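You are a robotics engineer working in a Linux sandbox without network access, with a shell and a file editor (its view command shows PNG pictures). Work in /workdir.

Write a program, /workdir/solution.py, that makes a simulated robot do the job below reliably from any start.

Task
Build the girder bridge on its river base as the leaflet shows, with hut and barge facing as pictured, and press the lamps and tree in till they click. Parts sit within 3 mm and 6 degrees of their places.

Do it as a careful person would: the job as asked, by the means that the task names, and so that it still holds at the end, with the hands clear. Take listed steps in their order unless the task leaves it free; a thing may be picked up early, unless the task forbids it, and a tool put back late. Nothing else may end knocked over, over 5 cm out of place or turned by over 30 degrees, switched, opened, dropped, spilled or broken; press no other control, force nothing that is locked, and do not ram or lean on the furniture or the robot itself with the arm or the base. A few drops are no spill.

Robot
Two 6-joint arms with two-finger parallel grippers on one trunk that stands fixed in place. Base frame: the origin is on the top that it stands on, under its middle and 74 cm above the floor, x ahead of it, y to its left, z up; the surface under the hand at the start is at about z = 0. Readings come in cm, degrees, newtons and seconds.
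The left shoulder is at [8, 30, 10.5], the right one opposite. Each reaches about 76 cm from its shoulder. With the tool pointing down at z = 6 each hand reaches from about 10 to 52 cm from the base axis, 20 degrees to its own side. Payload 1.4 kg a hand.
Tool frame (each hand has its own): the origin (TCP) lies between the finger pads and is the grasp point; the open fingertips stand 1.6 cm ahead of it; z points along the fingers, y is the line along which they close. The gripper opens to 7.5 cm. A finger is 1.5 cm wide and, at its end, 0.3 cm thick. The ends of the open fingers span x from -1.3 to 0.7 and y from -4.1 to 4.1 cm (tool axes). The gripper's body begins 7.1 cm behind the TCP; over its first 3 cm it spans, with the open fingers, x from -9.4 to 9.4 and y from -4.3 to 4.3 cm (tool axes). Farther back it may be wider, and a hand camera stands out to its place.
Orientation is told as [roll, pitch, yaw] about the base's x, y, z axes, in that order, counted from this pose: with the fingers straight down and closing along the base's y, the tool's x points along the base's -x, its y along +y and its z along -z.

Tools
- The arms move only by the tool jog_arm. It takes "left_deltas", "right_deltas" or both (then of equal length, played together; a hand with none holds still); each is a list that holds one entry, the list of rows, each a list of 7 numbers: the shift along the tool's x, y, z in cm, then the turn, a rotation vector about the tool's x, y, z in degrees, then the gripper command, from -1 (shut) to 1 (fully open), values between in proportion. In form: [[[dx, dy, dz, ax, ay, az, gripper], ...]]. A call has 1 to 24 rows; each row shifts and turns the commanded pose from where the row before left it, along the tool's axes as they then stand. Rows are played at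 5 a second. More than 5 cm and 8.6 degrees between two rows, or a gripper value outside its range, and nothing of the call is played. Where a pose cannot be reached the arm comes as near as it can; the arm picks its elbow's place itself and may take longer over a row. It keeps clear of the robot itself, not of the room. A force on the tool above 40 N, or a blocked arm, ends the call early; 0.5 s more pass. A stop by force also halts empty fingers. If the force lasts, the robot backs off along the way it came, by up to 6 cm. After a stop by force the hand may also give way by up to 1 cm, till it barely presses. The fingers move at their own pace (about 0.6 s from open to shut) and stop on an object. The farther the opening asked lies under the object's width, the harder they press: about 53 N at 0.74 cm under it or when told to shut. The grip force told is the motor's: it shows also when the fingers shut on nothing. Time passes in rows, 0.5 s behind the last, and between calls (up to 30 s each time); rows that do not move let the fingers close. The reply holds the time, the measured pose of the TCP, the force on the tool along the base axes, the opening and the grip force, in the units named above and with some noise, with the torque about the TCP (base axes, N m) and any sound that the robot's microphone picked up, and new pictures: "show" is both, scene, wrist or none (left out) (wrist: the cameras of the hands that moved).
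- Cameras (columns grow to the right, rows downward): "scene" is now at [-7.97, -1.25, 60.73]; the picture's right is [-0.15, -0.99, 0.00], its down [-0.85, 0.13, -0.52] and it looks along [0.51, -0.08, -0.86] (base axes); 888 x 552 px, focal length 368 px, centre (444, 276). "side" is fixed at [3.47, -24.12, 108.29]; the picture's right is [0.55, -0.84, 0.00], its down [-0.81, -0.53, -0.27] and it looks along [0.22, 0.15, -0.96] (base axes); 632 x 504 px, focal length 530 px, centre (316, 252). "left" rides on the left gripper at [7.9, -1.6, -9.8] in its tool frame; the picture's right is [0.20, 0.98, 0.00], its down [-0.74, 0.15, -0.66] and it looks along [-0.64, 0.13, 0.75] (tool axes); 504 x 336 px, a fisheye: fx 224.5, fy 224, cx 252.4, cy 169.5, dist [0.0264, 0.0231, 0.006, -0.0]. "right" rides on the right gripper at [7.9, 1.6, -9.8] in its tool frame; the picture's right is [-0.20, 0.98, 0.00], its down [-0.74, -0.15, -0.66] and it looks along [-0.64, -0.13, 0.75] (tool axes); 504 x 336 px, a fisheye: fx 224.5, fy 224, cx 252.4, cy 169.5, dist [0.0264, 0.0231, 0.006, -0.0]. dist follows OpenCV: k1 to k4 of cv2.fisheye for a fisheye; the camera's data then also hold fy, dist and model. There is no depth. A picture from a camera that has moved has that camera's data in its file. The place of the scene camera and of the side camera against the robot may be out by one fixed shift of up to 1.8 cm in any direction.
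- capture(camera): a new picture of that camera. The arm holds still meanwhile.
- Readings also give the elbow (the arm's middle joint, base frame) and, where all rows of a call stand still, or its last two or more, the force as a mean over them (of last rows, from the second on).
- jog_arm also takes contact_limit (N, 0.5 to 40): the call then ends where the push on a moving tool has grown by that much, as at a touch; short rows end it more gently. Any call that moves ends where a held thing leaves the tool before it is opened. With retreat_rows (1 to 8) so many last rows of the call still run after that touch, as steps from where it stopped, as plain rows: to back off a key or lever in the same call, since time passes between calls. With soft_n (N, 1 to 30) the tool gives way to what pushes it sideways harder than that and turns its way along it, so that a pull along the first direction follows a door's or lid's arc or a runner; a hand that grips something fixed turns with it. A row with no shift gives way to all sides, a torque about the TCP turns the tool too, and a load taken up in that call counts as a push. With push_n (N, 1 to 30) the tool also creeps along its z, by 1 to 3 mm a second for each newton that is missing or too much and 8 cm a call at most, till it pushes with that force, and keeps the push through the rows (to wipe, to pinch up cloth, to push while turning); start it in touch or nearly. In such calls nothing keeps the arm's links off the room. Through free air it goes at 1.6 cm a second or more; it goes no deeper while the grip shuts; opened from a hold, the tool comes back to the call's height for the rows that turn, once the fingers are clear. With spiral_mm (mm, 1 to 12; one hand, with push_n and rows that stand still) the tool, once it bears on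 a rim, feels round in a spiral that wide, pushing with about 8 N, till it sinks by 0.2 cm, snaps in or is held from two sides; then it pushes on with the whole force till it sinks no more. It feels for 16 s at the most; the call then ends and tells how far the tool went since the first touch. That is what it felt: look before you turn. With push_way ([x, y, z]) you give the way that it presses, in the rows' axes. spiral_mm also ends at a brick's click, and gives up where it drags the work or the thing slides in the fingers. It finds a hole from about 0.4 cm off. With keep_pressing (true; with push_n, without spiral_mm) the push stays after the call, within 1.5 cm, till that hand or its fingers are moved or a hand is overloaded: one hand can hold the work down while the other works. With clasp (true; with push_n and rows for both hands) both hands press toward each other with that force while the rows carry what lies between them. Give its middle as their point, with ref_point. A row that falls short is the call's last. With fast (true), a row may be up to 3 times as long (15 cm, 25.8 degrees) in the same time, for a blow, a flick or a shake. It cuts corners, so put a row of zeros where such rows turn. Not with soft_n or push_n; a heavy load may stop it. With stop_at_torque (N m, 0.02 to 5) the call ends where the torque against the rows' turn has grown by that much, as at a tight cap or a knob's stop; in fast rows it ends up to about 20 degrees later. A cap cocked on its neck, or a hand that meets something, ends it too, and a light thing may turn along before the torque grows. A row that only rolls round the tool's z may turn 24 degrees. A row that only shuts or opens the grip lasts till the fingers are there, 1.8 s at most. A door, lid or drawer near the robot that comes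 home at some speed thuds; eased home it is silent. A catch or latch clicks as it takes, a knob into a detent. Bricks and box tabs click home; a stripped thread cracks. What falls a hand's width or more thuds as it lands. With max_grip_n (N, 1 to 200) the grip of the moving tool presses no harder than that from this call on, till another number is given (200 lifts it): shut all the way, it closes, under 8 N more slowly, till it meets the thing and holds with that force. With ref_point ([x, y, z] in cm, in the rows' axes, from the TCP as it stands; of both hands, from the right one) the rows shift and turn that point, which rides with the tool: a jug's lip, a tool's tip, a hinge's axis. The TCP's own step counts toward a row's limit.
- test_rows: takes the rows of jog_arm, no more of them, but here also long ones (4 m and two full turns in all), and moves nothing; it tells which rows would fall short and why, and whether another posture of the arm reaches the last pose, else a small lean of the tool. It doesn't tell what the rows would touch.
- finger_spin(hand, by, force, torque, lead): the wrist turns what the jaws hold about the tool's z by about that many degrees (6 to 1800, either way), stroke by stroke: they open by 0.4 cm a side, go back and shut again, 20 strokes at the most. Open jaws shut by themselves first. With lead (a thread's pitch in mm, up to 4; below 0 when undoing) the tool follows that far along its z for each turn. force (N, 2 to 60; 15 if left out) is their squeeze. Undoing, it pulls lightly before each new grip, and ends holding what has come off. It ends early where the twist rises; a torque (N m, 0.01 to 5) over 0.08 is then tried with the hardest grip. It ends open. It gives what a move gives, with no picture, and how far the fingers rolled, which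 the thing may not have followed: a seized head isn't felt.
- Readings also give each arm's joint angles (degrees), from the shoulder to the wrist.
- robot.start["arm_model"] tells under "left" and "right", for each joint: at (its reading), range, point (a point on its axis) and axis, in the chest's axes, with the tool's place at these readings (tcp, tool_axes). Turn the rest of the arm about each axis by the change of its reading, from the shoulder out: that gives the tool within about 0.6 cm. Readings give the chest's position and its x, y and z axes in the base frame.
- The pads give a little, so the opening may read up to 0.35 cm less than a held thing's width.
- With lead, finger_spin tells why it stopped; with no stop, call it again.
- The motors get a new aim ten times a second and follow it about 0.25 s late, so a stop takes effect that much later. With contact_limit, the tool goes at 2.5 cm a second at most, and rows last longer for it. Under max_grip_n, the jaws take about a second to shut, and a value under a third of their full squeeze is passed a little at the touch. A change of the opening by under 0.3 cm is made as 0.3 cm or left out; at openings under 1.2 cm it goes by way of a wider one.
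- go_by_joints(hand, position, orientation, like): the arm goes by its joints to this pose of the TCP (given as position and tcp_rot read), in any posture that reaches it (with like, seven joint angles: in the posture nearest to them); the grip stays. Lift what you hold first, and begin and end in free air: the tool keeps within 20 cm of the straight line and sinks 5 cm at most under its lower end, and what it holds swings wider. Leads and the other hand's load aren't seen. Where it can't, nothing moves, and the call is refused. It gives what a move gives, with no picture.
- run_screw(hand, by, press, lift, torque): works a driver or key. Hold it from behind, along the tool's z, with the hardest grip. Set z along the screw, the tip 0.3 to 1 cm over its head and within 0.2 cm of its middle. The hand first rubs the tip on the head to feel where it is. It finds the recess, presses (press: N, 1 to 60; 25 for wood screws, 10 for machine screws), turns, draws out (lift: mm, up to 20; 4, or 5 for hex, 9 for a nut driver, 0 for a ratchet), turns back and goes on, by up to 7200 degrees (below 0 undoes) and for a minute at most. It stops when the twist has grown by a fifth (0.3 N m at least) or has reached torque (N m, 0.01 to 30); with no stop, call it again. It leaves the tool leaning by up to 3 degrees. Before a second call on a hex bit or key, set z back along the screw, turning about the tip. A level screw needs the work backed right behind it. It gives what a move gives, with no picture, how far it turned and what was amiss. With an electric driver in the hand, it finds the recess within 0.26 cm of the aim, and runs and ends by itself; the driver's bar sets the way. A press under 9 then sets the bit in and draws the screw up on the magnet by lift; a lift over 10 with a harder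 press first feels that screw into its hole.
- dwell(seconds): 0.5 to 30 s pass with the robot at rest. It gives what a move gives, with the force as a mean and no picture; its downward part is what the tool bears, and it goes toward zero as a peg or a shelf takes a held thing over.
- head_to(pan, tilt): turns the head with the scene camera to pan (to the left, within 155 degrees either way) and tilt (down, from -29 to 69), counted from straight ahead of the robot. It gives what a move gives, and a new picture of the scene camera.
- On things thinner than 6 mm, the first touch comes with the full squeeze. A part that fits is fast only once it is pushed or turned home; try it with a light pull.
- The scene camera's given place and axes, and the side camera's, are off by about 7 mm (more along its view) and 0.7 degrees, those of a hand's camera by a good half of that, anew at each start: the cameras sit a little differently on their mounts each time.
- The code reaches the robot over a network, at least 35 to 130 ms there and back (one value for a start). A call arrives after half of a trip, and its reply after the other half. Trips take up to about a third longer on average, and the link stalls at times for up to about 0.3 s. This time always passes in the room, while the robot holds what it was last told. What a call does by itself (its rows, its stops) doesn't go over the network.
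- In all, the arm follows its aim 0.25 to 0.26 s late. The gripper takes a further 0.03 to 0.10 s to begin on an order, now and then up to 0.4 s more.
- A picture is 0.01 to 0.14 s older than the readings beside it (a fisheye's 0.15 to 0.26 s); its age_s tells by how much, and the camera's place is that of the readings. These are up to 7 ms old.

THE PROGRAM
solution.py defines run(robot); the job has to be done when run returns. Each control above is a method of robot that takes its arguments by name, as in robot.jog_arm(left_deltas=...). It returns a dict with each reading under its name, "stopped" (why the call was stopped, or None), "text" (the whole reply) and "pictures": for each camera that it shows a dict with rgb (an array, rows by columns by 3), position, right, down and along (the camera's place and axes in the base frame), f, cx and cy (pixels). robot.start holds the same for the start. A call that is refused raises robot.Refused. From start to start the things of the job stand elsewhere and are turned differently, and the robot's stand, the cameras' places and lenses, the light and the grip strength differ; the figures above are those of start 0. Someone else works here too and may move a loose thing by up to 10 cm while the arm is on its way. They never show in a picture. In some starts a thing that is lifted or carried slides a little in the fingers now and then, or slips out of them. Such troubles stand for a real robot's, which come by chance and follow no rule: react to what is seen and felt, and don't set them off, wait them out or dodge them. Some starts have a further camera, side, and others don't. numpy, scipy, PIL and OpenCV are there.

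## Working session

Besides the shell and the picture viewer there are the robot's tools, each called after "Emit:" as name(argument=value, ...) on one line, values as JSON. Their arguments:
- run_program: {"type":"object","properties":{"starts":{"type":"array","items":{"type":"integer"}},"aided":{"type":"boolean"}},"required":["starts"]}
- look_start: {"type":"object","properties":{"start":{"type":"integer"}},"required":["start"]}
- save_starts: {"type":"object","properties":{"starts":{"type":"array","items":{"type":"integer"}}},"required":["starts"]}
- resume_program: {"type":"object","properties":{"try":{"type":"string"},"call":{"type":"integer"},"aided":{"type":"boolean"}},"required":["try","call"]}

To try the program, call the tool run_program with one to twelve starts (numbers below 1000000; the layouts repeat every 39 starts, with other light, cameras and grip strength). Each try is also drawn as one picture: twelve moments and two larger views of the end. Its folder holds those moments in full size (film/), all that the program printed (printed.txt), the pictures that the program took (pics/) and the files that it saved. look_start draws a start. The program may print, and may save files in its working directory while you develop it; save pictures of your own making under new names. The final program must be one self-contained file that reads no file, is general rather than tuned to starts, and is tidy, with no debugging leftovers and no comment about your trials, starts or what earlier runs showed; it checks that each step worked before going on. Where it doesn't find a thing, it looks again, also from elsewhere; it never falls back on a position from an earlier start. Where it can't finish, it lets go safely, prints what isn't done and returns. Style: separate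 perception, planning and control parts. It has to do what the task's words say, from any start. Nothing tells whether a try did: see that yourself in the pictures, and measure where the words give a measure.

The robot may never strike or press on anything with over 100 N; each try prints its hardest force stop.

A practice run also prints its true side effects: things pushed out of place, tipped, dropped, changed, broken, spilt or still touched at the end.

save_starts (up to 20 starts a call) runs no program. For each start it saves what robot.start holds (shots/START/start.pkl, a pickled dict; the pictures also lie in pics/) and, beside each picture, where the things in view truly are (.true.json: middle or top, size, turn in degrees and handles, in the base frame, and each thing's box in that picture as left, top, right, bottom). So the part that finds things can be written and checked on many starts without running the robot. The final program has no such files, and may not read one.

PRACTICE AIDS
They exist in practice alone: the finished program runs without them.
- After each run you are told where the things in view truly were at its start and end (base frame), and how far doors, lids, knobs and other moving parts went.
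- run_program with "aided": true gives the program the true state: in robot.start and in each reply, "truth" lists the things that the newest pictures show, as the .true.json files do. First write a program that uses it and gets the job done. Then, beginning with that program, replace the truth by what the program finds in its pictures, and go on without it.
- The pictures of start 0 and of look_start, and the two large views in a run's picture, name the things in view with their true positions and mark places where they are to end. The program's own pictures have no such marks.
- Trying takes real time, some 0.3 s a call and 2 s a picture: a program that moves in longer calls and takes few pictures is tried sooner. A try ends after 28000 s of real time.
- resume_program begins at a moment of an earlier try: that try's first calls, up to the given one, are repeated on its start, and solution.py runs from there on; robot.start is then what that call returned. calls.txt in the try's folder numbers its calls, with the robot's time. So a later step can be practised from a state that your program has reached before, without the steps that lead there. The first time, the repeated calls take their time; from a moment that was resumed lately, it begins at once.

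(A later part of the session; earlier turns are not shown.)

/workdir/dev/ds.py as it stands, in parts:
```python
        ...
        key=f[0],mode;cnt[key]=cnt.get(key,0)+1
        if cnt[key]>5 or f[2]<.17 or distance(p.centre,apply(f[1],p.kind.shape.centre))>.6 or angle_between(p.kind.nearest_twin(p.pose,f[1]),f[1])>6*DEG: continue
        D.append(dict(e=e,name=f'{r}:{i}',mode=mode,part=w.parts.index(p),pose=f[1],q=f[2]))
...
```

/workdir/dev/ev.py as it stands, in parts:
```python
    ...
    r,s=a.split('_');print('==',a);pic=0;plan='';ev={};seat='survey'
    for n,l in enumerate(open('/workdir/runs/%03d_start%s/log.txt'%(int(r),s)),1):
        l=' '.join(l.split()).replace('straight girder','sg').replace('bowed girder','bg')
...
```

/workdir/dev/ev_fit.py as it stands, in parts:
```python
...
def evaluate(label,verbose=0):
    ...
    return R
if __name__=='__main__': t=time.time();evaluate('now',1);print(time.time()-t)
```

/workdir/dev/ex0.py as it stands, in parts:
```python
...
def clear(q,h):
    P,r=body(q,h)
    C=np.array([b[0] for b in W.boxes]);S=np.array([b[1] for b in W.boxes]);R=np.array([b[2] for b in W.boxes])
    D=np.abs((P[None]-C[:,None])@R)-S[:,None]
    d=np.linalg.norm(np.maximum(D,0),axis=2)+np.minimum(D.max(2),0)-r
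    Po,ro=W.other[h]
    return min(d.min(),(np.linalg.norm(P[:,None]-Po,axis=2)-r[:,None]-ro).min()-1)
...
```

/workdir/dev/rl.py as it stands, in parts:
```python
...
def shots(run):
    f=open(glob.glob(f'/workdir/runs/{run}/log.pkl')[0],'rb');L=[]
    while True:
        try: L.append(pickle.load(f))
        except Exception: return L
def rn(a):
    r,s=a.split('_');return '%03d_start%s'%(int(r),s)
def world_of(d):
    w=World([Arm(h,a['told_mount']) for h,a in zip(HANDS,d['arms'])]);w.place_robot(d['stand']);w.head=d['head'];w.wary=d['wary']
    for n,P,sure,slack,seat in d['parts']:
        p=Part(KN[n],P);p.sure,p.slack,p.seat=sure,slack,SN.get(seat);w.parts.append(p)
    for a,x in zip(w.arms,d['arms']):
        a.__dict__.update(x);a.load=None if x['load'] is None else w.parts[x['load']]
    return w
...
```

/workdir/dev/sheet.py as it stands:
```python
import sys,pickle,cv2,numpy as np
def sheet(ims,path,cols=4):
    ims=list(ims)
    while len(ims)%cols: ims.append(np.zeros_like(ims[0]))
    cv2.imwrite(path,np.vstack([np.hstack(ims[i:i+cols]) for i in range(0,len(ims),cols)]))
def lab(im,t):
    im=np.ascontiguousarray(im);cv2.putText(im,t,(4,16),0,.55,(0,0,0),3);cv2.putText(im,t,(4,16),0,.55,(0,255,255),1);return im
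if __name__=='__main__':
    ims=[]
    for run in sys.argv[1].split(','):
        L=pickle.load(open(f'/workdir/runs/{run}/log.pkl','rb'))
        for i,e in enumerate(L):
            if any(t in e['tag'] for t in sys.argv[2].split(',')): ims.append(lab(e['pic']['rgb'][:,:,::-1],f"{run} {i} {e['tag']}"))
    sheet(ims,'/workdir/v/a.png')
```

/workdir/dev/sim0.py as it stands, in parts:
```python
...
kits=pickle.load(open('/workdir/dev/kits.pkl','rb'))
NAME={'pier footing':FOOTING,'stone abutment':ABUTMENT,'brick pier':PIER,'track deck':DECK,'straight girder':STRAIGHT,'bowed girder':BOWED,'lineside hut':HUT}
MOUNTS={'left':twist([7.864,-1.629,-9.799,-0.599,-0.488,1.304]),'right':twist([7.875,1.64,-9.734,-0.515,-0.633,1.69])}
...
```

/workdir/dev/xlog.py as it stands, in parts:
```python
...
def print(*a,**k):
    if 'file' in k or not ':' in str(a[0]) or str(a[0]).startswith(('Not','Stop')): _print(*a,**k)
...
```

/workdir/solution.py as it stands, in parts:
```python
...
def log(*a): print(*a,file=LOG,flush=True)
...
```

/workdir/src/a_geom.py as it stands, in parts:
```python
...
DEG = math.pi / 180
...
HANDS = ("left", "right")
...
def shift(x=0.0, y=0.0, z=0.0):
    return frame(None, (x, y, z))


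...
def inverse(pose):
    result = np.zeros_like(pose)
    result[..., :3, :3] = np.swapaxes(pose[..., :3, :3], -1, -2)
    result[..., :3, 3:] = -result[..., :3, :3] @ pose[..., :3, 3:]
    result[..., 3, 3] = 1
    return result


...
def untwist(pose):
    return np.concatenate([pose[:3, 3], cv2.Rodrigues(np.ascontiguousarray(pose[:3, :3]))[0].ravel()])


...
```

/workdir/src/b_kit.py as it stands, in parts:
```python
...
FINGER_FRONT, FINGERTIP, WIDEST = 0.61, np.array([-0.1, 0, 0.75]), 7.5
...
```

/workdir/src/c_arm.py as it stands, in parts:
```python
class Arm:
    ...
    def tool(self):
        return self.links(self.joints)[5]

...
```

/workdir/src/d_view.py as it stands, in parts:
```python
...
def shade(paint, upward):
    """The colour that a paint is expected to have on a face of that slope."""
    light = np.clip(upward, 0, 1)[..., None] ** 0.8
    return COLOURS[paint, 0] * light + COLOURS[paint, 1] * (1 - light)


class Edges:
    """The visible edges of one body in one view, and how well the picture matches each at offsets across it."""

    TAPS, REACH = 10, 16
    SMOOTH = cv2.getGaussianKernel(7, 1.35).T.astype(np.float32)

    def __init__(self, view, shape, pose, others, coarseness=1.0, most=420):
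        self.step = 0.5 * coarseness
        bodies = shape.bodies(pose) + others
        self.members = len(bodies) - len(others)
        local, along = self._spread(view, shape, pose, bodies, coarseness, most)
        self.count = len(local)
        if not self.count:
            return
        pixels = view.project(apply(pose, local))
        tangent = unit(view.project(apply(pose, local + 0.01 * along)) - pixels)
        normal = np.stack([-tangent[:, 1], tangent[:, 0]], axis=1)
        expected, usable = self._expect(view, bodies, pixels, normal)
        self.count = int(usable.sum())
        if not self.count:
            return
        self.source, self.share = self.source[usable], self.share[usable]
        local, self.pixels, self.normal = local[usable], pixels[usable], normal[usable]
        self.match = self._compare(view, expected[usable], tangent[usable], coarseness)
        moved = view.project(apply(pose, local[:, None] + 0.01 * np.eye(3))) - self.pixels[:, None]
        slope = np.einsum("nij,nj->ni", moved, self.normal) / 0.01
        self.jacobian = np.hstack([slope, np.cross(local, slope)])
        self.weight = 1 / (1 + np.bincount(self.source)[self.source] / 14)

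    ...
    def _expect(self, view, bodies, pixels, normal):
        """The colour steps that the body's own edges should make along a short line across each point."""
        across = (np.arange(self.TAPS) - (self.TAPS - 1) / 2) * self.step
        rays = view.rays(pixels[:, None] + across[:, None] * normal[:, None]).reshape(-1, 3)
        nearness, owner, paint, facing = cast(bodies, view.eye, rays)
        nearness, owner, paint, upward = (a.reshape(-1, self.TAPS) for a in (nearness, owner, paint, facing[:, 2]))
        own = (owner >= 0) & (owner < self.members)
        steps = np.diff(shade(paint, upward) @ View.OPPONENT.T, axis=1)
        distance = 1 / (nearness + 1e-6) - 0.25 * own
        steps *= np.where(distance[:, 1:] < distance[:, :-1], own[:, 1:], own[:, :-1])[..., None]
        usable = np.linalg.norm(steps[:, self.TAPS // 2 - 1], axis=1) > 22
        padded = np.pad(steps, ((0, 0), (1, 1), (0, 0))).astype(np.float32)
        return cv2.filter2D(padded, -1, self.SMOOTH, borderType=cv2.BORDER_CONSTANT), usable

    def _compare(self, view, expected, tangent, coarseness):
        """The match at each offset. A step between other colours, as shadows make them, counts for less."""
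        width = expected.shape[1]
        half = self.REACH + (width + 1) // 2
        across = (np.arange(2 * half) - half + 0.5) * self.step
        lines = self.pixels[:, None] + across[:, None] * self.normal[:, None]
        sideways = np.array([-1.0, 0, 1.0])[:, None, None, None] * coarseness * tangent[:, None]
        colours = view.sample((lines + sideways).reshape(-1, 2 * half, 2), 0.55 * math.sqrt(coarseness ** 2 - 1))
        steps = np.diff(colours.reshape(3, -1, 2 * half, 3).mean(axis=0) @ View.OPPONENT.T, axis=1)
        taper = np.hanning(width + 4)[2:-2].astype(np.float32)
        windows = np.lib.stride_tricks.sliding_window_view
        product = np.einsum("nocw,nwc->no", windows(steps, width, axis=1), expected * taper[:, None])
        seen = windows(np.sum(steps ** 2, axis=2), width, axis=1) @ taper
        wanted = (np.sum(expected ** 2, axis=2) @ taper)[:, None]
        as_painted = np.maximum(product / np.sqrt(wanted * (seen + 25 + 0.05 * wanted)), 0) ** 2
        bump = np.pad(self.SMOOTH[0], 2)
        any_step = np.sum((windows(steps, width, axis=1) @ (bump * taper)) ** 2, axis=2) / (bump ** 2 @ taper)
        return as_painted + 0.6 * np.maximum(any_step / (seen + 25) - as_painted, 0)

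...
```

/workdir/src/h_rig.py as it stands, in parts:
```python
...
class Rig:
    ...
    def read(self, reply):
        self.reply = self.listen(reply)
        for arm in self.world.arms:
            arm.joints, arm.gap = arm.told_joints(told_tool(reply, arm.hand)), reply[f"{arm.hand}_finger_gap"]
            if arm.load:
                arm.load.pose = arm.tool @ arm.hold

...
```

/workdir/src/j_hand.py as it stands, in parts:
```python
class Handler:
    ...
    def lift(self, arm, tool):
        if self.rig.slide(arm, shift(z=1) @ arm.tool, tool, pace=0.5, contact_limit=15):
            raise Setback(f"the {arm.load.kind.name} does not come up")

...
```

View /workdir/v/a.png

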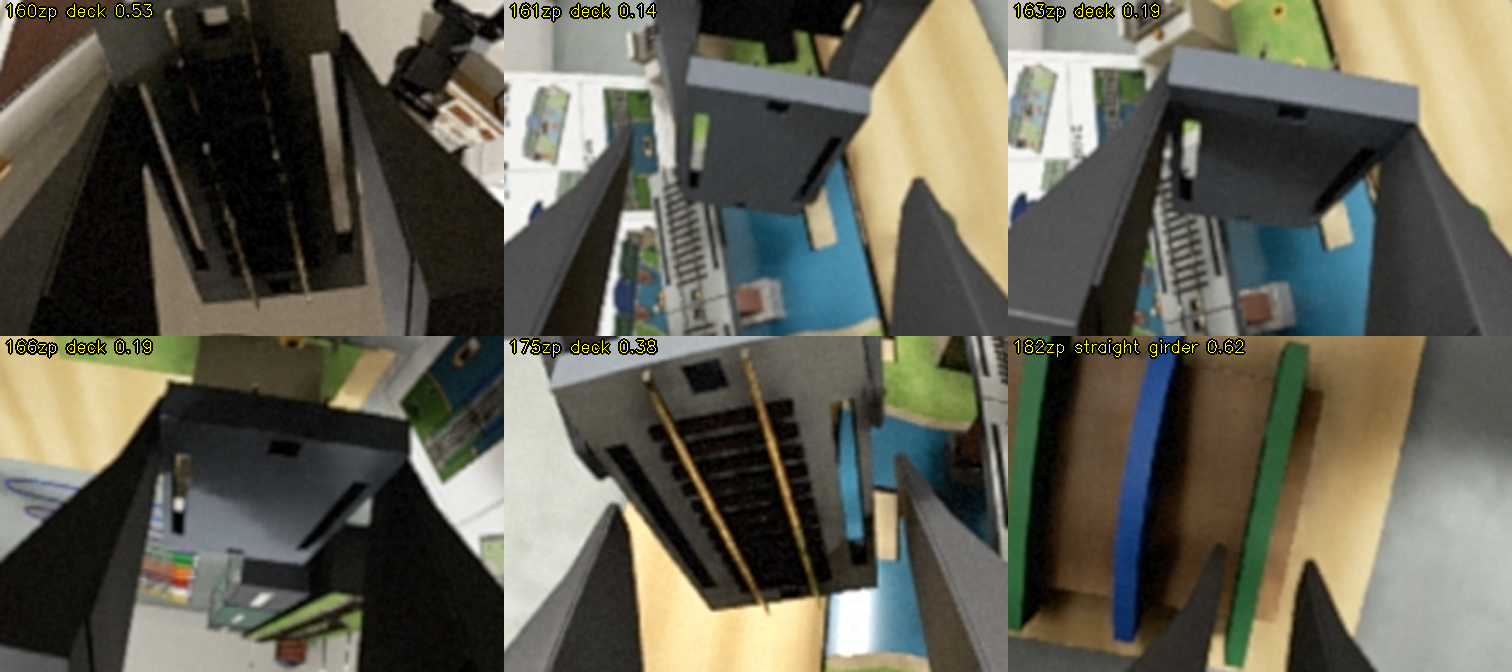

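```bash
cd /workdir/dev; cat > lg.py <<'P'
"""compact log excerpt: lg.py 11_41 from to [f]"""
import sys,re
r,s=sys.argv[1].split('_');L=open('/workdir/runs/%03d_start%s/log.txt'%(int(r),s)).read().split('\n')[int(sys.argv[2])-1:int(sys.argv[3])]
out=[];fits={}
def fl():
    if fits: out[-1]+=' '+' '.join(f'{k[:4]}{q}'+(t if 'f' in sys.argv[4:] and k!='land' else '') for k,(q,t) in fits.items());fits.clear()
rnd=lambda l:re.sub(r'\[([-\d. e]+)\]',lambda m:'['+' '.join('%g'%(round(float(x),1)+0) for x in m[1].split())+']',l)
for l in L:
    l=rnd(' '.join(l.split()).replace('straight girder','sg').replace('bowed girder','bg').replace('contact_limit','cl'))
    m=re.match(r'fit (\S+) q0?(\S+) n\S+ (.*)',l)
    if m:
        if out and (m[1] not in fits or m[2]>fits[m[1]][0]): fits[m[1]]=m[2],m[3]
        continue
    fl()
    if l.startswith('picture'): out.append('P'+l.split()[1]);continue
    if ' fast ' in l and 'NOTE' not in l: continue
    l=re.sub(r'^[\d.]+ ','',l).replace('miss ','')[:170]
    if l.startswith('misfit') and out: out[-1]+=' mf'+l[6:]
    else: out.append(l)
fl();print('\n'.join(out))
P
grep -n "PLAN rear right" ../runs/011_start41/log.txt | cut -c1-200; python lg.py 11_41 1400 1575 f | tail -42
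```

```text
1440:PLAN rear right straight girder straight girder [-4.8 35.3  2.4] t1 8.6 l(t7 w0.7) l(t4 w0.7) t=917
1747:PLAN rear right straight girder straight girder [ 2.8 35.3  2.4] t2 19.5 l(t21 w0.7) l(t20 w0.7) l(t0 w0.7) l(t4 w0.7) t=1263
1898:PLAN rear right straight girder straight girder [ 2.7 35.2  2.4] t2 20.5 l(t30 w0.7) l(t30 w0.7) l(t0 w0.7) l(t4 w0.7) t=1483
2194:PLAN rear right straight girder straight girder [  4.9 -10.9  14.7] t4 15.9 held l(t0 w0.8) l(t0 w0.7) l(t4 w0.7) t=1598
2529:PLAN rear right straight girder straight girder [  5.1 -10.6  12.8] t14 18.1 held l(t14 w0.8) l(t0 w0.7) l(t4 w0.7) t=1722
P171 land.50 sg.67[0.2 -0.5 -0.2 -0.2 0.1 0.2]
l 4 [-0.8 -1.9 -1.3] F [2 3 1] gap 2.1
P172 land.50 sg.48[0.7 0.3 0.1 0 -0.1 -0.2]
l 1 [-0.4 -0.5 -0.8] F [2 4 1] gap 2.1
l 0 F [3 4 1] gap 0.6
l 7 cl [0.1 0.8 0.8] F [-1 -3 -1] gap 0.6
P173 land.49 sg.48[-0.2 -0.5 0.9 0.1 0.6 0.6]
P174 land.62 sg.44[0.8 0 -1 0.2 -1.2 0.2]
l 3 [-1.7 -2 0.2] F [-2 -1 -2] gap 0.6
l 2 [0.2 0.4 1.4] F [0 0 1] gap 0.6
P175 land.60 sg.49[-0.3 -0.1 0.4 -0.5 0.6 -0.1] grou.38[0 -0.2 -0.3 0 0 0] mf [1.1 13.2 13.8] [0.8 1.1 13.5] [-0.5 0.5 0]
l 6 [3.6 -0.6 5.8] F [2 -1 10] gap 0.6
P176 land.62 sg.51[0.1 -0.2 -0.2 -0.2 -0.3 0.1] grou.32[0 -3.6 0.6 0.5 0 -0.5] mf [5.6 4.7 5.9] [5.4 1.7 5.3] [-1.8 -1 -0.4]
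l 5 [12.7 -0.2 4.8] F [2 -1 14] gap 0.6
P177 land.60 sg.49[0.1 -0.1 -0.1 -0.1 -0.2 0.1] grou.13[1.1 -0.1 -0.1 0 0 -0.5] mf [17.2 1.9 3.1] [17.2 2.1 2.5] [-4.2 -1 -0.1]
l 7 [15.9 -1.4 4.7] F [3 0 16] gap 0.6
P178 land.69 sg.49[-0.1 0 0.2 -0.2 0.3 0] grou.12[-0.9 -2.2 0.3 0.2 -0.1 -0.6] mf [20 1.2 1.6] [19.8 1.7 1.4] [-4.7 0.3 0.3]
l 5 cl [-10.3 -2.1 -9.8] F [4 0 4] gap 0.6
l 3 [2 -0.6 -0.5] F [4 1 3] gap 0.6
P179 land.62 sg.50[0 -0.1 0.2 -0.4 0.1 -0.2] grou.18[1.6 -1 -0.2 0.1 0.1 -0.3] mf [1.8 7.8 8.5] [1.7 0.9 8.2] [0.3 0.6 -0.1]
l 2 [-5.9 -1.8 -0.3] F [5 1 4] gap 0.6
P180 land.56 sg.46[0 -0.1 -0.1 -0.3 0 0.1] grou.17[0.7 0.3 0 0.1 0 -0.2] mf [6.1 11.7 11.8] [-6.1 0 11.8] [1.1 0 0]
l 2 [-6.7 -1.9 0.8] F [4 1 3] gap 0.6
P181 land.59 sg.47[0 0 0.2 0 0 0] grou.18[0.5 1.5 0.2 0 0.1 0.2] mf [7.3 12.3 12.6] [-7.3 -0.2 12.5] [1.3 -0.2 0.1]
l 2 [-4.3 -1.6 -0.9] F [2 0 1] gap 0.6
P182 land.63 sg.47[0.2 -0.2 -0.3 -0.3 -0.3 0.1] grou.17[0.7 -1.1 0.2 0.1 0 -0.8] mf [4.7 10.6 10.7] [-4.7 -0.8 10.6] [1.1 -0.1 0.1]
l 6 [0.5 -2 2.6] F [2 0 5] gap 0.6
P183 land.66 sg.45[0 0.1 -0.3 0.2 -0.2 0] grou.18[1.2 -0.9 -0.1 0.1 0.1 0] mf [1.7 1.6 1.7] [1.1 -1.7 1.6] [-0.3 0.1 0.2]
l 2 [0.6 -1.6 1.5] F [3 0 6] gap 0.6
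l 0 F [4 -1 2] gap 1.6
l 4 [-6.8 0.4 -5.1] F [-3 1 -2] gap 1.6
P184 land.64 grou.25[1.8 1.4 0.1 0.1 0.1 1.3] sg.53[-0.9 0.4 2.4 -3.4 -2.7 1.2]
UNSEATED rear right sg
l 0 F [0 -1 0] gap 7.5
P185 land.56 grou.24[2 -1.6 0.5 0.1 0.1 -1.9] sg.38[-1.3 -5.1 1.2 -0.5 -0.1 -0.1]
UNSEATED rear right sg
P186 land.57 grou.19[-0.1 -1.6 1 0.1 0 0.1] sg.40[1.5 -3.4 1.8 -0.3 1.1 0]
UNSEATED rear right sg
P187 land.54 grou.32[-0.5 -3.4 1.9 0.1 0.1 -0.1] sg.41[1.4 -2.6 -1.5 -2.2 0.8 -1.9]
UNSEATED rear right sg
SETBACK the sg does not rest where it was put
P188 land.62
```

```bash
cd /workdir/dev; python rl.py 11_41:180,182,183,184,185,186
```

```text
(no output)
```

View /workdir/v/a.png

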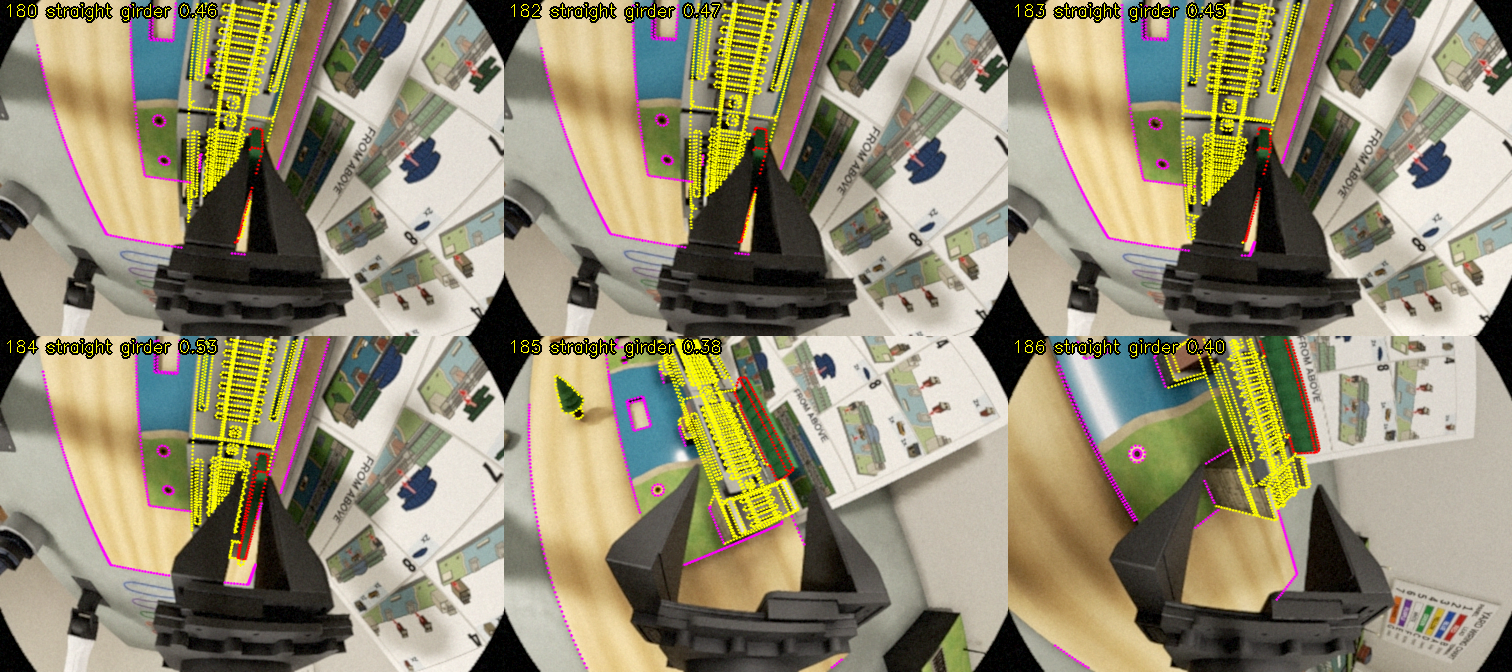

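```bash
cd /workdir/dev; cat > ins.py <<'P'
"""first descents of insertions"""
import sys,re,glob,numpy as np
np.set_printoptions(precision=1,suppress=True,linewidth=200)
num=lambda s:[[float(x) for x in m.split()] for m in re.findall(r'\[([-\d. e]+)\]',s)]
R={}
for f in sorted(glob.glob('/workdir/runs/011_*/log.txt')):
    kind=None;prev=None;mv=None;first=True
    for n,l in enumerate(open(f),1):
        if l.startswith('PLAN'): name=l[5:].split(' [')[0];kind=name.split()[-1];first=True;prev=None
        if 'picture' in l: pic=l.split()[1]
        if ' miss [' in l: mv=num(l)
        if l.strip().startswith('misfit'):
            m=num(l)
            if prev and prev[1][2]>9 and m[1][2]<prev[1][2]-3 and first:
                R.setdefault(kind,[]).append((f.split('start')[1][:2]+'p'+pic+' '+name[:10],prev[1][:2],m[1],mv[0],mv[1][2]));first=False
            prev=m
for k,v in R.items():
    z=np.array([x[2][2] for x in v]);print(k,len(v),'z',np.percentile(z,[0,10,50,90,100]),'missz',np.percentile([x[3][2] for x in v],[10,50,90]),'lat',np.percentile([np.abs(x[2][:2]).max() for x in v],[50,90,100]))
for x in R['girder']:
    if x[2][2]>1.5 or max(map(abs,x[2][:2]))>2: print(x[0],*[np.array(a) for a in x[1:]])
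P
python ins.py
```

```text
footing 15 z [-0.3 -0.1  0.2  4.6  8.2] missz [1.  1.7 2.5] lat [0.3 1.4 5.3]
abutment 16 z [0.  0.1 0.4 4.5 9.8] missz [1.  1.9 2.6] lat [0.3 0.7 2. ]
pier 16 z [-0.1  0.2  0.5  8.6 10.8] missz [0.9 1.9 3.7] lat [0.6 1.4 2.5]
deck 22 z [-0.2 -0.1  0.2  3.9 20.2] missz [0.7 1.8 2.3] lat [0.4 0.8 2. ]
girder 47 z [-0.3 -0.1  0.8  3.9 10.8] missz [1.1 1.9 4.2] lat [0.4 1.6 5.4]
barge 6 z [0.2 0.4 1.  2.4 3.1] missz [1.5 2.5 3.4] lat [1.4 3.  3.7]
hut 6 z [0.  0.1 0.2 0.7 1. ] missz [0.7 1.6 2. ] lat [0.5 0.9 1.2]
lamp 12 z [-0.1  0.2  1.5  7.4 10.1] missz [1.3 2.1 4.5] lat [0.5 1.  2.6]
tree 7 z [1.2 1.3 3.8 7.3 7.5] missz [-0.2  4.1  5.9] lat [1.  2.4 2.6]
41p176 rear right [0.8 1.1] [5.4 1.7 5.3] [ 3.6 -0.6  5.8] 10.0
44p208 front left [0.1 0.6] [0.  0.  2.7] [ 0.7 -0.4  4.4] 7.0
44p224 rear right [0.5 0.4] [-0.  -1.1  2.4] [ 0.6 -1.3  4. ] 4.0
44p269 rear right [0.  0.1] [-0.1 -1.3  7.3] [-0.1 -2.4  6.9] 7.0
44p291 rear middl [-0.7  0.8] [ 1.  -0.6  3. ] [ 0.8 -1.2  4.1] 7.0
44p325 rear middl [-0.6  0.9] [2.8 0.5 0. ] [ 3.  -1.1  2.2] 0.0
49p187 rear left  [-0.   0.4] [ 0.3 -0.2  1.5] [ 0.6 -0.7  1.9] 7.0
49p254 front righ [-0.8 -0.7] [0.1 2.  6.7] [1.4 1.3 7.5] 4.0
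49p291 front midd [-0.5 -0.7] [ 0.3 -0.7  1.8] [ 0.3 -0.8  2.2] 2.0
52p149 front righ [ 0.1 -1.1] [0.1 0.1 1.9] [-0.3 -1.3  3.2] 7.0
52p158 rear middl [0.1 1.4] [ 0.2  0.  10.8] [ 0.5  0.5 -1.3] -1.0
53p156 rear left  [0.8 0.3] [0.1 0.1 1.6] [0.4 0.3 2.7] 3.0
53p189 front righ [-0.4  0.7] [-0.1  0.   2.3] [-0.1  1.   2.3] 3.0
53p205 front midd [ 0.6 -1.3] [ 0.9 -1.6 10.1] [-0.3 -0.2 -1.8] 1.0
60p107 rear left  [-0.3 -0.1] [ 0.4 -0.3  2.6] [-0.4  1.   4.6] 3.0
```

```bash
cd /workdir/dev; python lg.py 11_44 1730 2103 f | grep "^P" | sed 's/land\S* //;s/grou\S*\[[^]]*\]//' | cut -c1-105 | head -24; python lg.py 11_49 1600 1945 f | grep "^P" | sed 's/land\S* //;s/grou\S*\[[^]]*\]//' | cut -c1-115| head -24
```

```text
PLAN rear right sg sg [-4.9 35.3 2.3] t3 19.1 l(t3 w0.7) l*(t103 w0.7) r*(t77 w0.7) r*(t64 w0.7) l*(t96 w
P211 sg.54[0.5 -0.5 0.7 -3 1 0.2]
P212 sg.59[0.7 -0.2 -0.1 -1 -0.1 -0.2]
P213 sg.61[-1.7 -1.4 0.7 -3.2 1.9 0.2]
P214 sg.68[1.2 2 -0.6 3.5 -0.7 -0.2]
P215 sg.44[0 0 -1.5 0.4 1.8 0.2]
P216 sg.46[-1.1 -0.1 2.9 0.7 -0.9 -0.1]
P217 sg.55[0.3 -0.6 1 -1 1.3 0.1]
P218 sg.50[0.1 0.1 0.3 0.3 -0.3 0.1]
P219 sg.37[1 1.1 0.5 0 -1.4 0.6]
P220 sg.49[0.1 -0.1 0.3 -0.2 0.3 -0.2]
P221 sg.50[1.1 0.4 -0.4 0.7 -1.4 -0.1]
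P222 sg.43[-0.5 -0.1 3.2 0.3 1.2 0.2]
P223 sg.44[0.3 -0.1 0.4 -0.1 0 0]  mf [0.7 13.7 13.8] [0.5 0.4 13.7] [0 -0.1 -0.3]
P224 sg.45[-4 0 0.4 0.1 7.3 0.7]  mf [1.1 1.7 3.2] [0 -1.1 2.4] [-0.2 1.2 0.1]
P225 sg.45[-0.2 0 0.1 0.1 0.3 0]  mf [1.2 1.2 3] [-0.1 -1.2 2.1] [-0.3 1.5 0.1]
P226 sg.45[-0.6 0 0.5 0.1 -0.7 -0.1]  mf [1.9 2.2 3.1] [-0.1 -1.9 2.7] [-0.4 0.7 0.2]
P227 sg.42[-0.3 -0.1 0.5 0 -0.6 -0.1]  mf [1.4 6.2 8.6] [-0.1 -1.3 7.4] [0.4 -2 -0.3]
P228 sg.39[-6 0 -0.7 0.2 11.6 1]  mf [1.6 11.3 11.6] [-1.4 1.5 11.4] [0.4 0.2 0.2]
P229 sg.45[0.1 -0.1 0.2 -0.1 0.2 0.1]  mf [1.5 13.3 13.5] [0.3 1.5 13.4] [-0.1 0.2 0.3]
P230 sg.44[0.6 0.1 0.2 0.1 0.2 0.1]  mf [1.3 12.8 13.1] [0.7 1.3 12.9] [0 0.3 0.1]
P231 sg.44[-0.4 0 -0.1 0.1 0.1 0]  mf [1.9 2.9 4.3] [0.4 -1.8 3.6] [-0.3 1.2 -0.1]
P232 sg.45[0 0 -0.1 0.1 0 -0.1]  mf [1.9 2.6 4.1] [0.3 -1.8 3.3] [-0.6 1.3 -0.1]
P233 sg.47[-0.3 0.1 -0.2 0 0.6 0.1]  mf [2.2 2.1 4.4] [0.4 -2.2 3.3] [-0.4 1.9 0.1]
PLAN front right sg sg [2.9 35.2 2.3] t2 17.2 l(t2 w0.7) l(t0 w0.7) l(t20 w0.7) l(t21 w0.7) t=1414
P211 sg.56[-0.1 -2 0.9 -1.4 0.7 0.2]
P212 sg.46[-0.6 -0.6 0.4 -0.9 0 0.2]
P213 sg.48[0.1 -4.2 -1.9 -8.6 1.3 0.2]
P214 sg.60[0.4 0.3 -0.1 0.6 -0.6 -0.2]
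P215 sg.54[-0.5 -0.5 0 -0.8 0.6 0.1]  mf [2.3 10.9 11.9] [-0.3 -2.3 11.4] [-0.6 0.8 -0.5]
P216 sg.58[-0.1 -0.4 0.1 -0.8 0 -0.1]  mf [0.6 11.2 11.3] [0.2 0.6 11.3] [-0.9 0.1 0.2]
P217 sg.61[0.1 0.5 -0.1 0.8 -0.1 0]  mf [0.4 -0.3 0.1] [-0.1 0.4 -0.1] [0.8 -0.3 0.2]
P218 sg.69[0.4 0.3 0 0.5 -0.3 0.5]
P219 sg.64[0 0.2 -0.1 0.4 0 -0.2]
P220 sg.60[-1 -0.1 0 0 -0.1 -0.1]
P221 sg.54[-1.2 0.1 -1.7 -0.2 -1.2 -0.3]
P222 sg.47[0.4 1.9 1.8 2.1 1.2 -1.4]
P223 sg.41[1.6 -0.6 2.8 0.1 1.6 0.9]  mf [2 15.6 17.2] [1.8 0.6 16.4] [0.2 1.4 0.6]
P224 sg.45[0.2 -1.2 0.2 -0.3 0 1.1]  mf [3.3 11.9 12.1] [2.6 1.4 12] [-0.4 0 1.2]
P225 sg.42[0.1 -0.3 -0.1 -0.2 -0.1 0.3]  mf [1.6 11.1 11.3] [1.1 1.1 11.2] [-0.7 -0.2 0.8]
P226 sg.40[-0.2 0.8 -1.2 0.6 -0.8 -0.5]  mf [1.2 11.9 12.1] [-1 -1.2 12] [0.4 -0.2 0.3]
P227 sg.43[-0.3 0.2 -1.1 0.1 -0.7 -0.2]  mf [2.1 7.9 9.2] [-0.6 -2.1 8.5] [0 1 0.3]
P228 sg.40[-0.1 -0.4 0.4 -0.3 0.4 0.2]  mf [1.2 11.2 11.4] [1.2 -0.4 11.3] [-0.3 0.1 0.1]
P229 sg.40[0.1 -0.1 0 -0.1 -0.1 0.1]  mf [0.4 10.1 10.1] [0.3 0.2 10.1] [-0.3 0 0.1]
P230 sg.38[-0.4 0.7 -0.2 0.3 0.2 -0.7]  mf [1 8.6 10.4] [0.6 -1 9.5] [-0.9 1.6 -0.2]
P231 sg.43[0.1 -0.3 -0.8 -0.1 -0.8 0.3]  mf [0.9 10.4 11.2] [0.1 -0.9 10.8] [0.1 -0.7 0.1]
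P232 sg.40[0 0.2 0 0.2 0.1 -0.1]  mf [2.2 8.6 10] [2.2 -0.4 9.3] [-0.1 1.1 0.2]
P233 sg.42[-0.4 -0.1 -0.9 -0.2 -0.6 0]  mf [1.4 10 10.5] [1.1 0.1 10.3] [-0.8 -0.3 -0.7]
```

```bash
cd /workdir/dev; python rl.py 11_44:222z,224z,228z 11_49:220z,221z,227z
```

```text
(no output)
```

View /workdir/v/a.png

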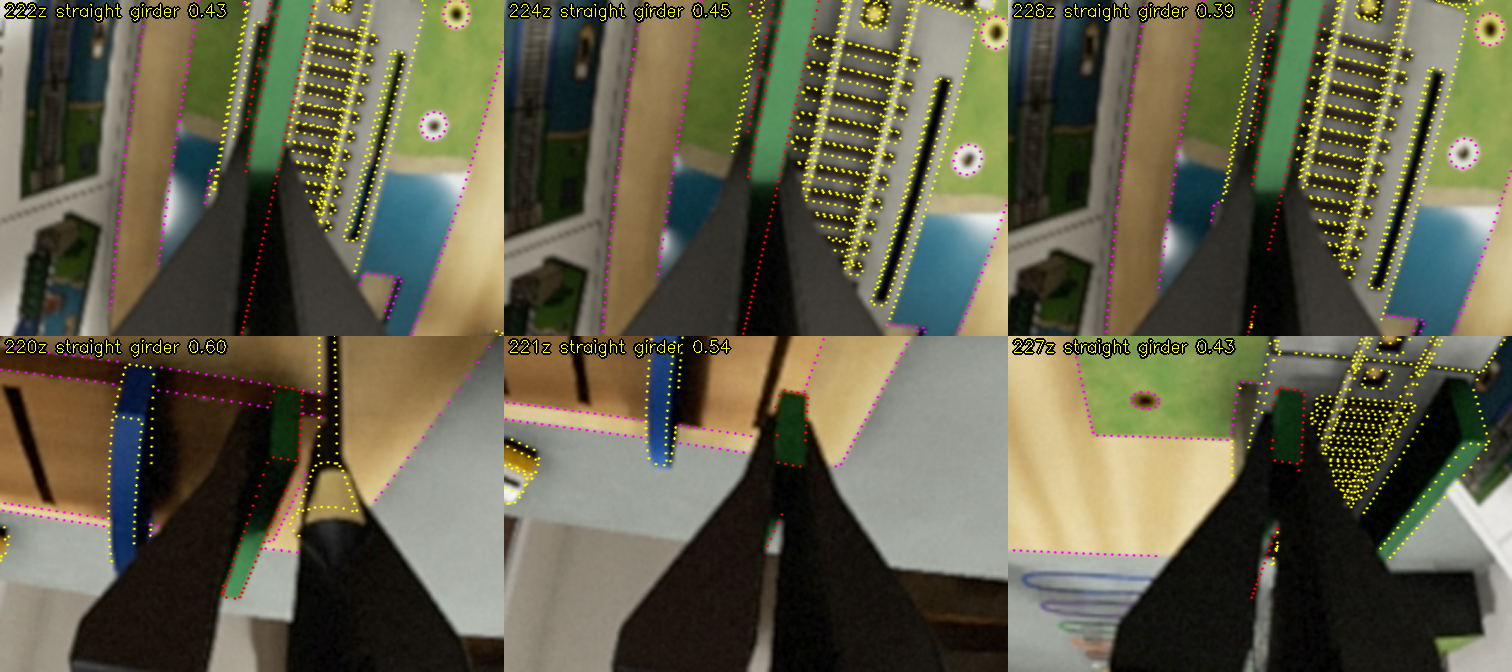

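```bash
cd /workdir/dev; cat > slips.py <<'P'
from rl import *
np.set_printoptions(precision=1,suppress=True,linewidth=200)
for r in sys.argv[1:]:
    last={}
    for i,e in enumerate(shots(rn(r))):
        if 'world' not in e or not e['hand']: continue
        a=e['world']['arms'][HANDS.index(e['hand'])]
        if a['load'] is None: last.pop(e['hand'],None);continue
        name=e['world']['parts'][a['load']][0];f=[x for x in e['fits'] if x[0]==name]
        if not f: continue
        w=world_of(e['world']);arm=w.arms[HANDS.index(e['hand'])];b=max(f,key=lambda x:x[2]);h=inverse(arm.tool)@b[1]
        tip=shift(*FINGERTIP);d=untwist(inverse(tip)@h@inverse(a['hold'])@tip)/[.1,.1,.1,DEG,DEG,DEG]
        if (np.linalg.norm(d[:3])>3 or np.linalg.norm(d[3:])>4.5) and 'girder' not in name and b[2]>.42: print(r,i,name[:5],'first' if e['hand'] not in last else 'later',d,'q %.2f->%.2f'%(f[0][2],b[2]),'down',-arm.tool[2,:3])
        last[e['hand']]=h
P
python slips.py 11_41 11_44 11_45 11_49 11_52 11_53 11_56 11_60 | grep -v "lamp\|tree" | head -40; python lg.py 11_45 1000 1060 f | grep "^P\|SETB" | sed 's/land\S* //' | cut -c1-120
```

```text
11_41 122 pier later [-1.2  0.1 -0.  -0.3 -6.   0.2] q 0.38->0.51 down [ 0.1 -0.   1. ]
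11_41 125 pier later [-1.  -0.  -0.   0.1 -4.9  0.1] q 0.50->0.50 down [0.1 0.  1. ]
11_44 145 deck later [-20.3  -0.8 -25.3  -1.   26.4  -0.3] q 0.28->0.44 down [0.2 0.  1. ]
11_45 55 abutm later [ 2.6 -0.   2.4 -0.1 -1.1  0.1] q 0.54->0.54 down [0.8 0.  0.6]
11_45 92 deck later [ 1.5 -0.   3.7 -0.1 -0.2 -0. ] q 0.55->0.55 down [-0.2  0.   1. ]
11_45 201 hut first [-1.9  0.1  0.8  0.3  6.   0.1] q 0.53->0.53 down [0.6 0.  0.8]
11_45 202 hut later [ 0.6 -0.  -0.7 -0.5 -5.  -0.1] q 0.69->0.69 down [-0.7 -0.   0.7]
11_49 112 abutm first [ 2.8 -0.4  1.2  4.9  0.3  0.1] q 0.51->0.52 down [-0.4 -0.2  0.9]
11_49 160 deck later [ 3.5 -0.   1.3  0.5  4.2  0.7] q 0.53->0.53 down [ 0.7  0.7 -0.1]
11_52 77 pier later [-0.6 -0.  -0.3  0.2 -4.9  0.1] q 0.55->0.55 down [0.1 0.  1. ]
11_52 85 pier later [ 2.1 -0.8 -2.7  0.4  1.3 -0.6] q 0.41->0.43 down [0.3 0.  0.9]
11_53 91 abutm later [ 3.4 -0.2 -2.5 -0.1  1.2 -0.3] q 0.42->0.42 down [ 0.5 -0.   0.9]
11_56 49 abutm first [ 0.  -0.1 -0.5  4.8 -0.1  0.4] q 0.48->0.49 down [ 0.  -0.2  1. ]
P146 sg.49[-6.4 -0.3 16.3 4.2 15.2 1.7]
P147 sg.43[-4.8 -0.4 -1.6 0.3 -2.1 0.4]
P148 sg.36[1.1 -0.1 -0.8 -2 0.2 -0.6]
P149 sg.52[-5 -2.9 5.2 -5.7 2.3 -0.5]
SETBACK the sg has slid in the fingers
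P150 sg.46[0 0 0.1 0 -0.1 0]
PLAN front right sg sg [-4.8 4.3 14.6] t73 17.7 held r*(t93 w0.8) l*(t45 w0.7) l*(t87 w0.7) r*(t93 w0.7) r(t4 w0.7) t=84
P151 sg.69[0.1 -0.4 -0.2 -0.8 -0.6 0.3]
P152 sg.54[0 -0.8 1.7 0.2 -0.6 0.2]
```

```bash
cd /workdir/runs; ls 011_start44/film 011_start41/film 011_start49/film | tr '\n' ' '; ls 011_start44/pics | tail -3; for s in 41 44 45 49 52 53 56; do echo $s $(grep "^PLAN.*girder" 011_start$s/log.txt | sed 's/.*t=//' | tr '\n' ' ') / $(ls 011_start$s/film | sed 's/.*_//;s/s.png//' | tr '\n' ' '); done
```

```text
011_start41/film: 00_0s.png 01_72s.png 02_211s.png 03_443s.png 04_664s.png 05_844s.png 06_1032s.png 07_1301s.png 08_1548s.png 09_1824s.png 10_1955s.png 11_2192s.png  011_start44/film: 00_0s.png 01_91s.png 02_212s.png 03_425s.png 04_722s.png 05_904s.png 06_1186s.png 07_1483s.png 08_1758s.png 09_1959s.png 10_2046s.png 11_2268s.png  011_start49/film: 00_0s.png 01_102s.png 02_237s.png 03_493s.png 04_710s.png 05_923s.png 06_1162s.png 07_1413s.png 08_1689s.png 09_1850s.png 10_2049s.png 11_2127s.png 993_left.png
996_left.json
996_left.png
41 844 885 917 1263 1483 1598 1722 / 0 72 211 443 664 844 1032 1301 1548 1824 1955 2192
44 1188 1225 1265 1440 1534 1573 1676 1939 / 0 91 212 425 722 904 1186 1483 1758 1959 2046 2268
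45 620 661 702 781 840 920 942 966 / 0 60 140 228 323 454 583 696 824 966 1149 1344
49 1264 1308 1340 1414 1537 1629 1643 1689 / 0 102 237 493 710 923 1162 1413 1689 1850 2049 2127
52 642 678 716 753 788 824 / 0 49 122 200 302 422 569 642 716 859 988 1149
53 915 995 1126 1204 1239 / 0 74 202 423 658 870 1094 1189 1438 1530 1598 1783
56 561 603 637 670 707 746 / 0 53 110 178 275 392 507 635 707 824 905 1092
```

```bash
cd /workdir/runs; python - <<'P'
import cv2,numpy as np
ims=[]
for f,c in (('011_start45/film/07_696s.png',(444,170)),('011_start53/film/06_1094s.png',(444,170)),('011_start56/film/07_635s.png',(444,170)),('011_start44/film/06_1186s.png',(444,170))):
    im=cv2.imread(f);ims.append(cv2.resize(im[c[1]-130:c[1]+100,c[0]-190:c[0]+190],None,fx=1.8,fy=1.8,interpolation=cv2.INTER_CUBIC))
cv2.imwrite('/workdir/v/a.png',np.vstack([np.hstack(ims[:2]),np.hstack(ims[2:])]))
P
```

```text
(no output)
```

View /workdir/v/a.png

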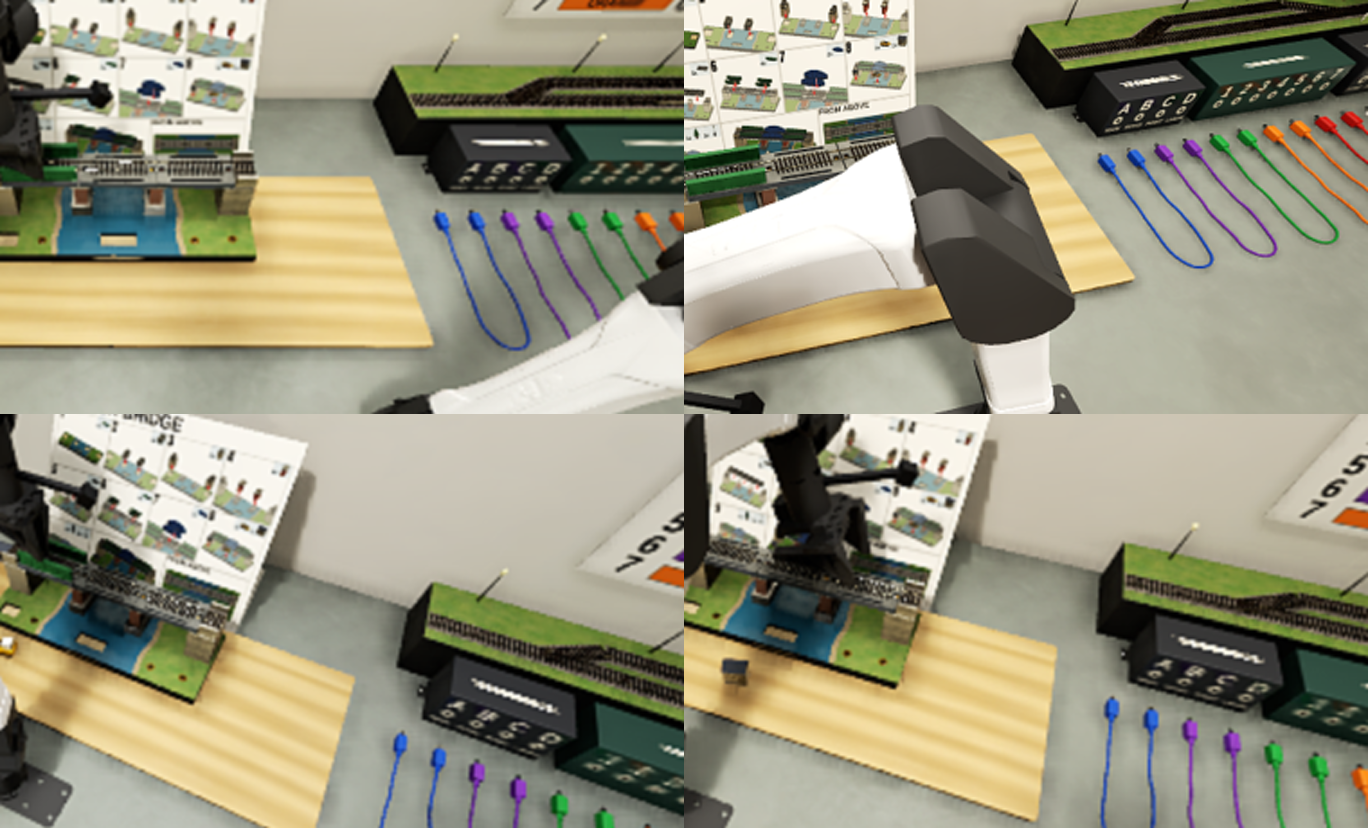

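```bash
cd /workdir/dev; cat env.py | head -20; sed -i 's/cnt\[key\]>5/cnt[key]>2+2*(f[2]<.38)/' ds.py; python ds.py 11_41 11_44 11_45 11_49 11_52 11_53 11_56 11_60; python ev_fit.py
```

```text
import sys,glob;sys.path[:0]=['/workdir/dev','/workdir']
for f in sorted(glob.glob('/workdir/src/*.py')): exec(compile(open(f).read(),f,'exec'))
import pickle,time,kin0
from sheet import sheet,lab
np.set_printoptions(precision=3,suppress=True,linewidth=200,legacy='1.25')
def load(run): return pickle.load(open(f'/workdir/runs/{run}/log.pkl','rb'))
def wire(im,v,bodies,z=1,col=(0,255,255),off=(0,0)):
    for S,P in bodies:
        E=apply(P,S.edges[:,:1]+(S.edges[:,1:]-S.edges[:,:1])*np.linspace(0,1,6)[:,None]);ok=((E-v.eye)@v.pose[:3,2]>.5).all(1)
        cv2.polylines(im,list(np.round(((v.project(E[ok])-off+.5)*z-.5)*16).astype(np.int32)),False,col,1,cv2.LINE_AA,4)
    return im
559
footing rest [0.55 0.61 0.66] held [0.43 0.56 0.62] insert [0.51 0.52 0.56] seated [0.49 0.6  0.66]
abutment rest [0.31 0.48 0.53] held [0.31 0.39 0.5 ] insert [0.3  0.36 0.44] seated [0.41 0.48 0.56]
pier rest [0.36 0.48 0.52] held [0.44 0.5  0.51] insert [0.31 0.42 0.49] seated [0.46 0.53 0.55]
deck rest [0.38 0.5  0.56] held [0.29 0.44 0.52] insert [0.36 0.45 0.47] seated [0.41 0.51 0.56] other [0.19 0.19 0.19]
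straight rest [0.51 0.58 0.64] held [0.51 0.57 0.6 ] insert [0.47 0.55 0.58] seated [0.42 0.49 0.55] other [0.23 0.4  0.55]
bowed gi rest [0.53 0.56 0.63] held [0.38 0.51 0.54] insert [0.44 0.51 0.54] seated [0.17 0.51 0.59]
barge rest [0.33 0.42 0.43] held [0.39 0.43 0.46] insert [0.37 0.39 0.4 ] seated [0.43 0.5  0.52]
hut rest [0.56 0.59 0.61] held [0.55 0.58 0.62] insert [0.51 0.57 0.6 ] seated [0.52 0.56 0.58]
lamp rest [0.35 0.5  0.63] held [0.43 0.48 0.51] insert [0.3  0.39 0.44]
tree rest [0.38 0.55 0.63] held [0.42 0.45 0.56] insert [0.33 0.44 0.47]
now good q [0.29 0.33 0.41 0.55] bad q [0.17 0.29 0.46] false pass 0.059 ratio [0.34 0.55] err>.2/.5: 0.106 0.046 med 0.026
   footing [0.43 0.53 0.63] [0.19 0.3 ] 0.02 0.01
   abutment [0.3  0.36 0.51] [0.17 0.27] 0.04 0.03
   pier [0.31 0.45 0.52] [0.17 0.26] 0.10 0.06
   deck [0.19 0.38 0.52] [0.18 0.36] 0.05 0.05
   straight [0.23 0.47 0.59] [0.19 0.41] 0.29 0.08
   bowed gi [0.17 0.47 0.56] [0.18 0.38] 0.31 0.10
   barge [0.33 0.38 0.43] [0.17 0.32] 0.03 0.02
   hut [0.51 0.55 0.6 ] [0.19 0.33] 0.01 0.00
   lamp [0.3  0.39 0.5 ] [0.16 0.31] 0.12 0.07
   tree [0.33 0.42 0.54] [0.15 0.32] 0.05 0.03
72.82836174964905
```

```bash
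cd /workdir/dev; cat > t50.py <<'P'
from ev_fit import *
import ev_fit,inspect,textwrap
ev_fit.D=[d for d in D if d['q']>.27][::1];ev_fit.D=[d for n,d in enumerate(ev_fit.D) if d['q']<.47 or n%3==0];print(len(ev_fit.D))
src=open('/workdir/src/d_view.py').read();src=src[src.index('class Edges'):]
def variant(label,*subs):
    s=src
    for a,b in subs: assert a in s,a;s=s.replace(a,b)
    exec(s,env.__dict__);evaluate(label)
tone=lambda o:[("np.diff(shade(paint, upward) @",f"np.diff(22*np.sqrt(shade(paint, upward)+{o}) @"),("np.diff(colours.reshape(3, -1, 2 * half, 3).mean(axis=0) @",f"np.diff(22*np.sqrt(np.maximum(colours.reshape(3, -1, 2 * half, 3).mean(axis=0),0)+{o}) @")]
dark=lambda a,b,m:[("        taper =",f"        self.light=np.clip((colours.reshape(3,-1,2*half,3)[1,:,half-6:half+6].max(axis=(1,2))-{a})/({b}-{a}),{m},1)\n        taper ="),("self.weight = 1 /","self.weight = self.light /")]
if __name__=='__main__':
    variant('base')
    variant('sqrt',*tone(8))
    variant('dark',*dark(20,80,.15))
    variant('want.02',("0.05 * wanted","0.015 * wanted"))
    variant('sqrt+dark',*tone(8),*dark(15,60,.2))
    variant('dark+w',*dark(20,80,.15),("0.05 * wanted","0.015 * wanted"))
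P
python t50.py
```

```text
266
base good q [0.3  0.33 0.37 0.49] bad q [0.18 0.27 0.44] false pass 0.054 ratio [0.38 0.56] err>.2/.5: 0.085 0.043 med 0.025
sqrt good q [0.31 0.34 0.37 0.47] bad q [0.19 0.28 0.43] false pass 0.038 ratio [0.43 0.62] err>.2/.5: 0.113 0.041 med 0.043
dark good q [0.37 0.39 0.43 0.55] bad q [0.19 0.31 0.45] false pass 0.038 ratio [0.37 0.57] err>.2/.5: 0.096 0.045 med 0.030
want.02 good q [0.32 0.34 0.39 0.51] bad q [0.19 0.28 0.45] false pass 0.044 ratio [0.37 0.56] err>.2/.5: 0.079 0.039 med 0.026
sqrt+dark good q [0.35 0.37 0.39 0.5 ] bad q [0.2  0.3  0.43] false pass 0.032 ratio [0.42 0.62] err>.2/.5: 0.137 0.050 med 0.048
dark+w good q [0.38 0.4  0.44 0.57] bad q [0.2  0.31 0.48] false pass 0.040 ratio [0.37 0.57] err>.2/.5: 0.095 0.041 med 0.030
```

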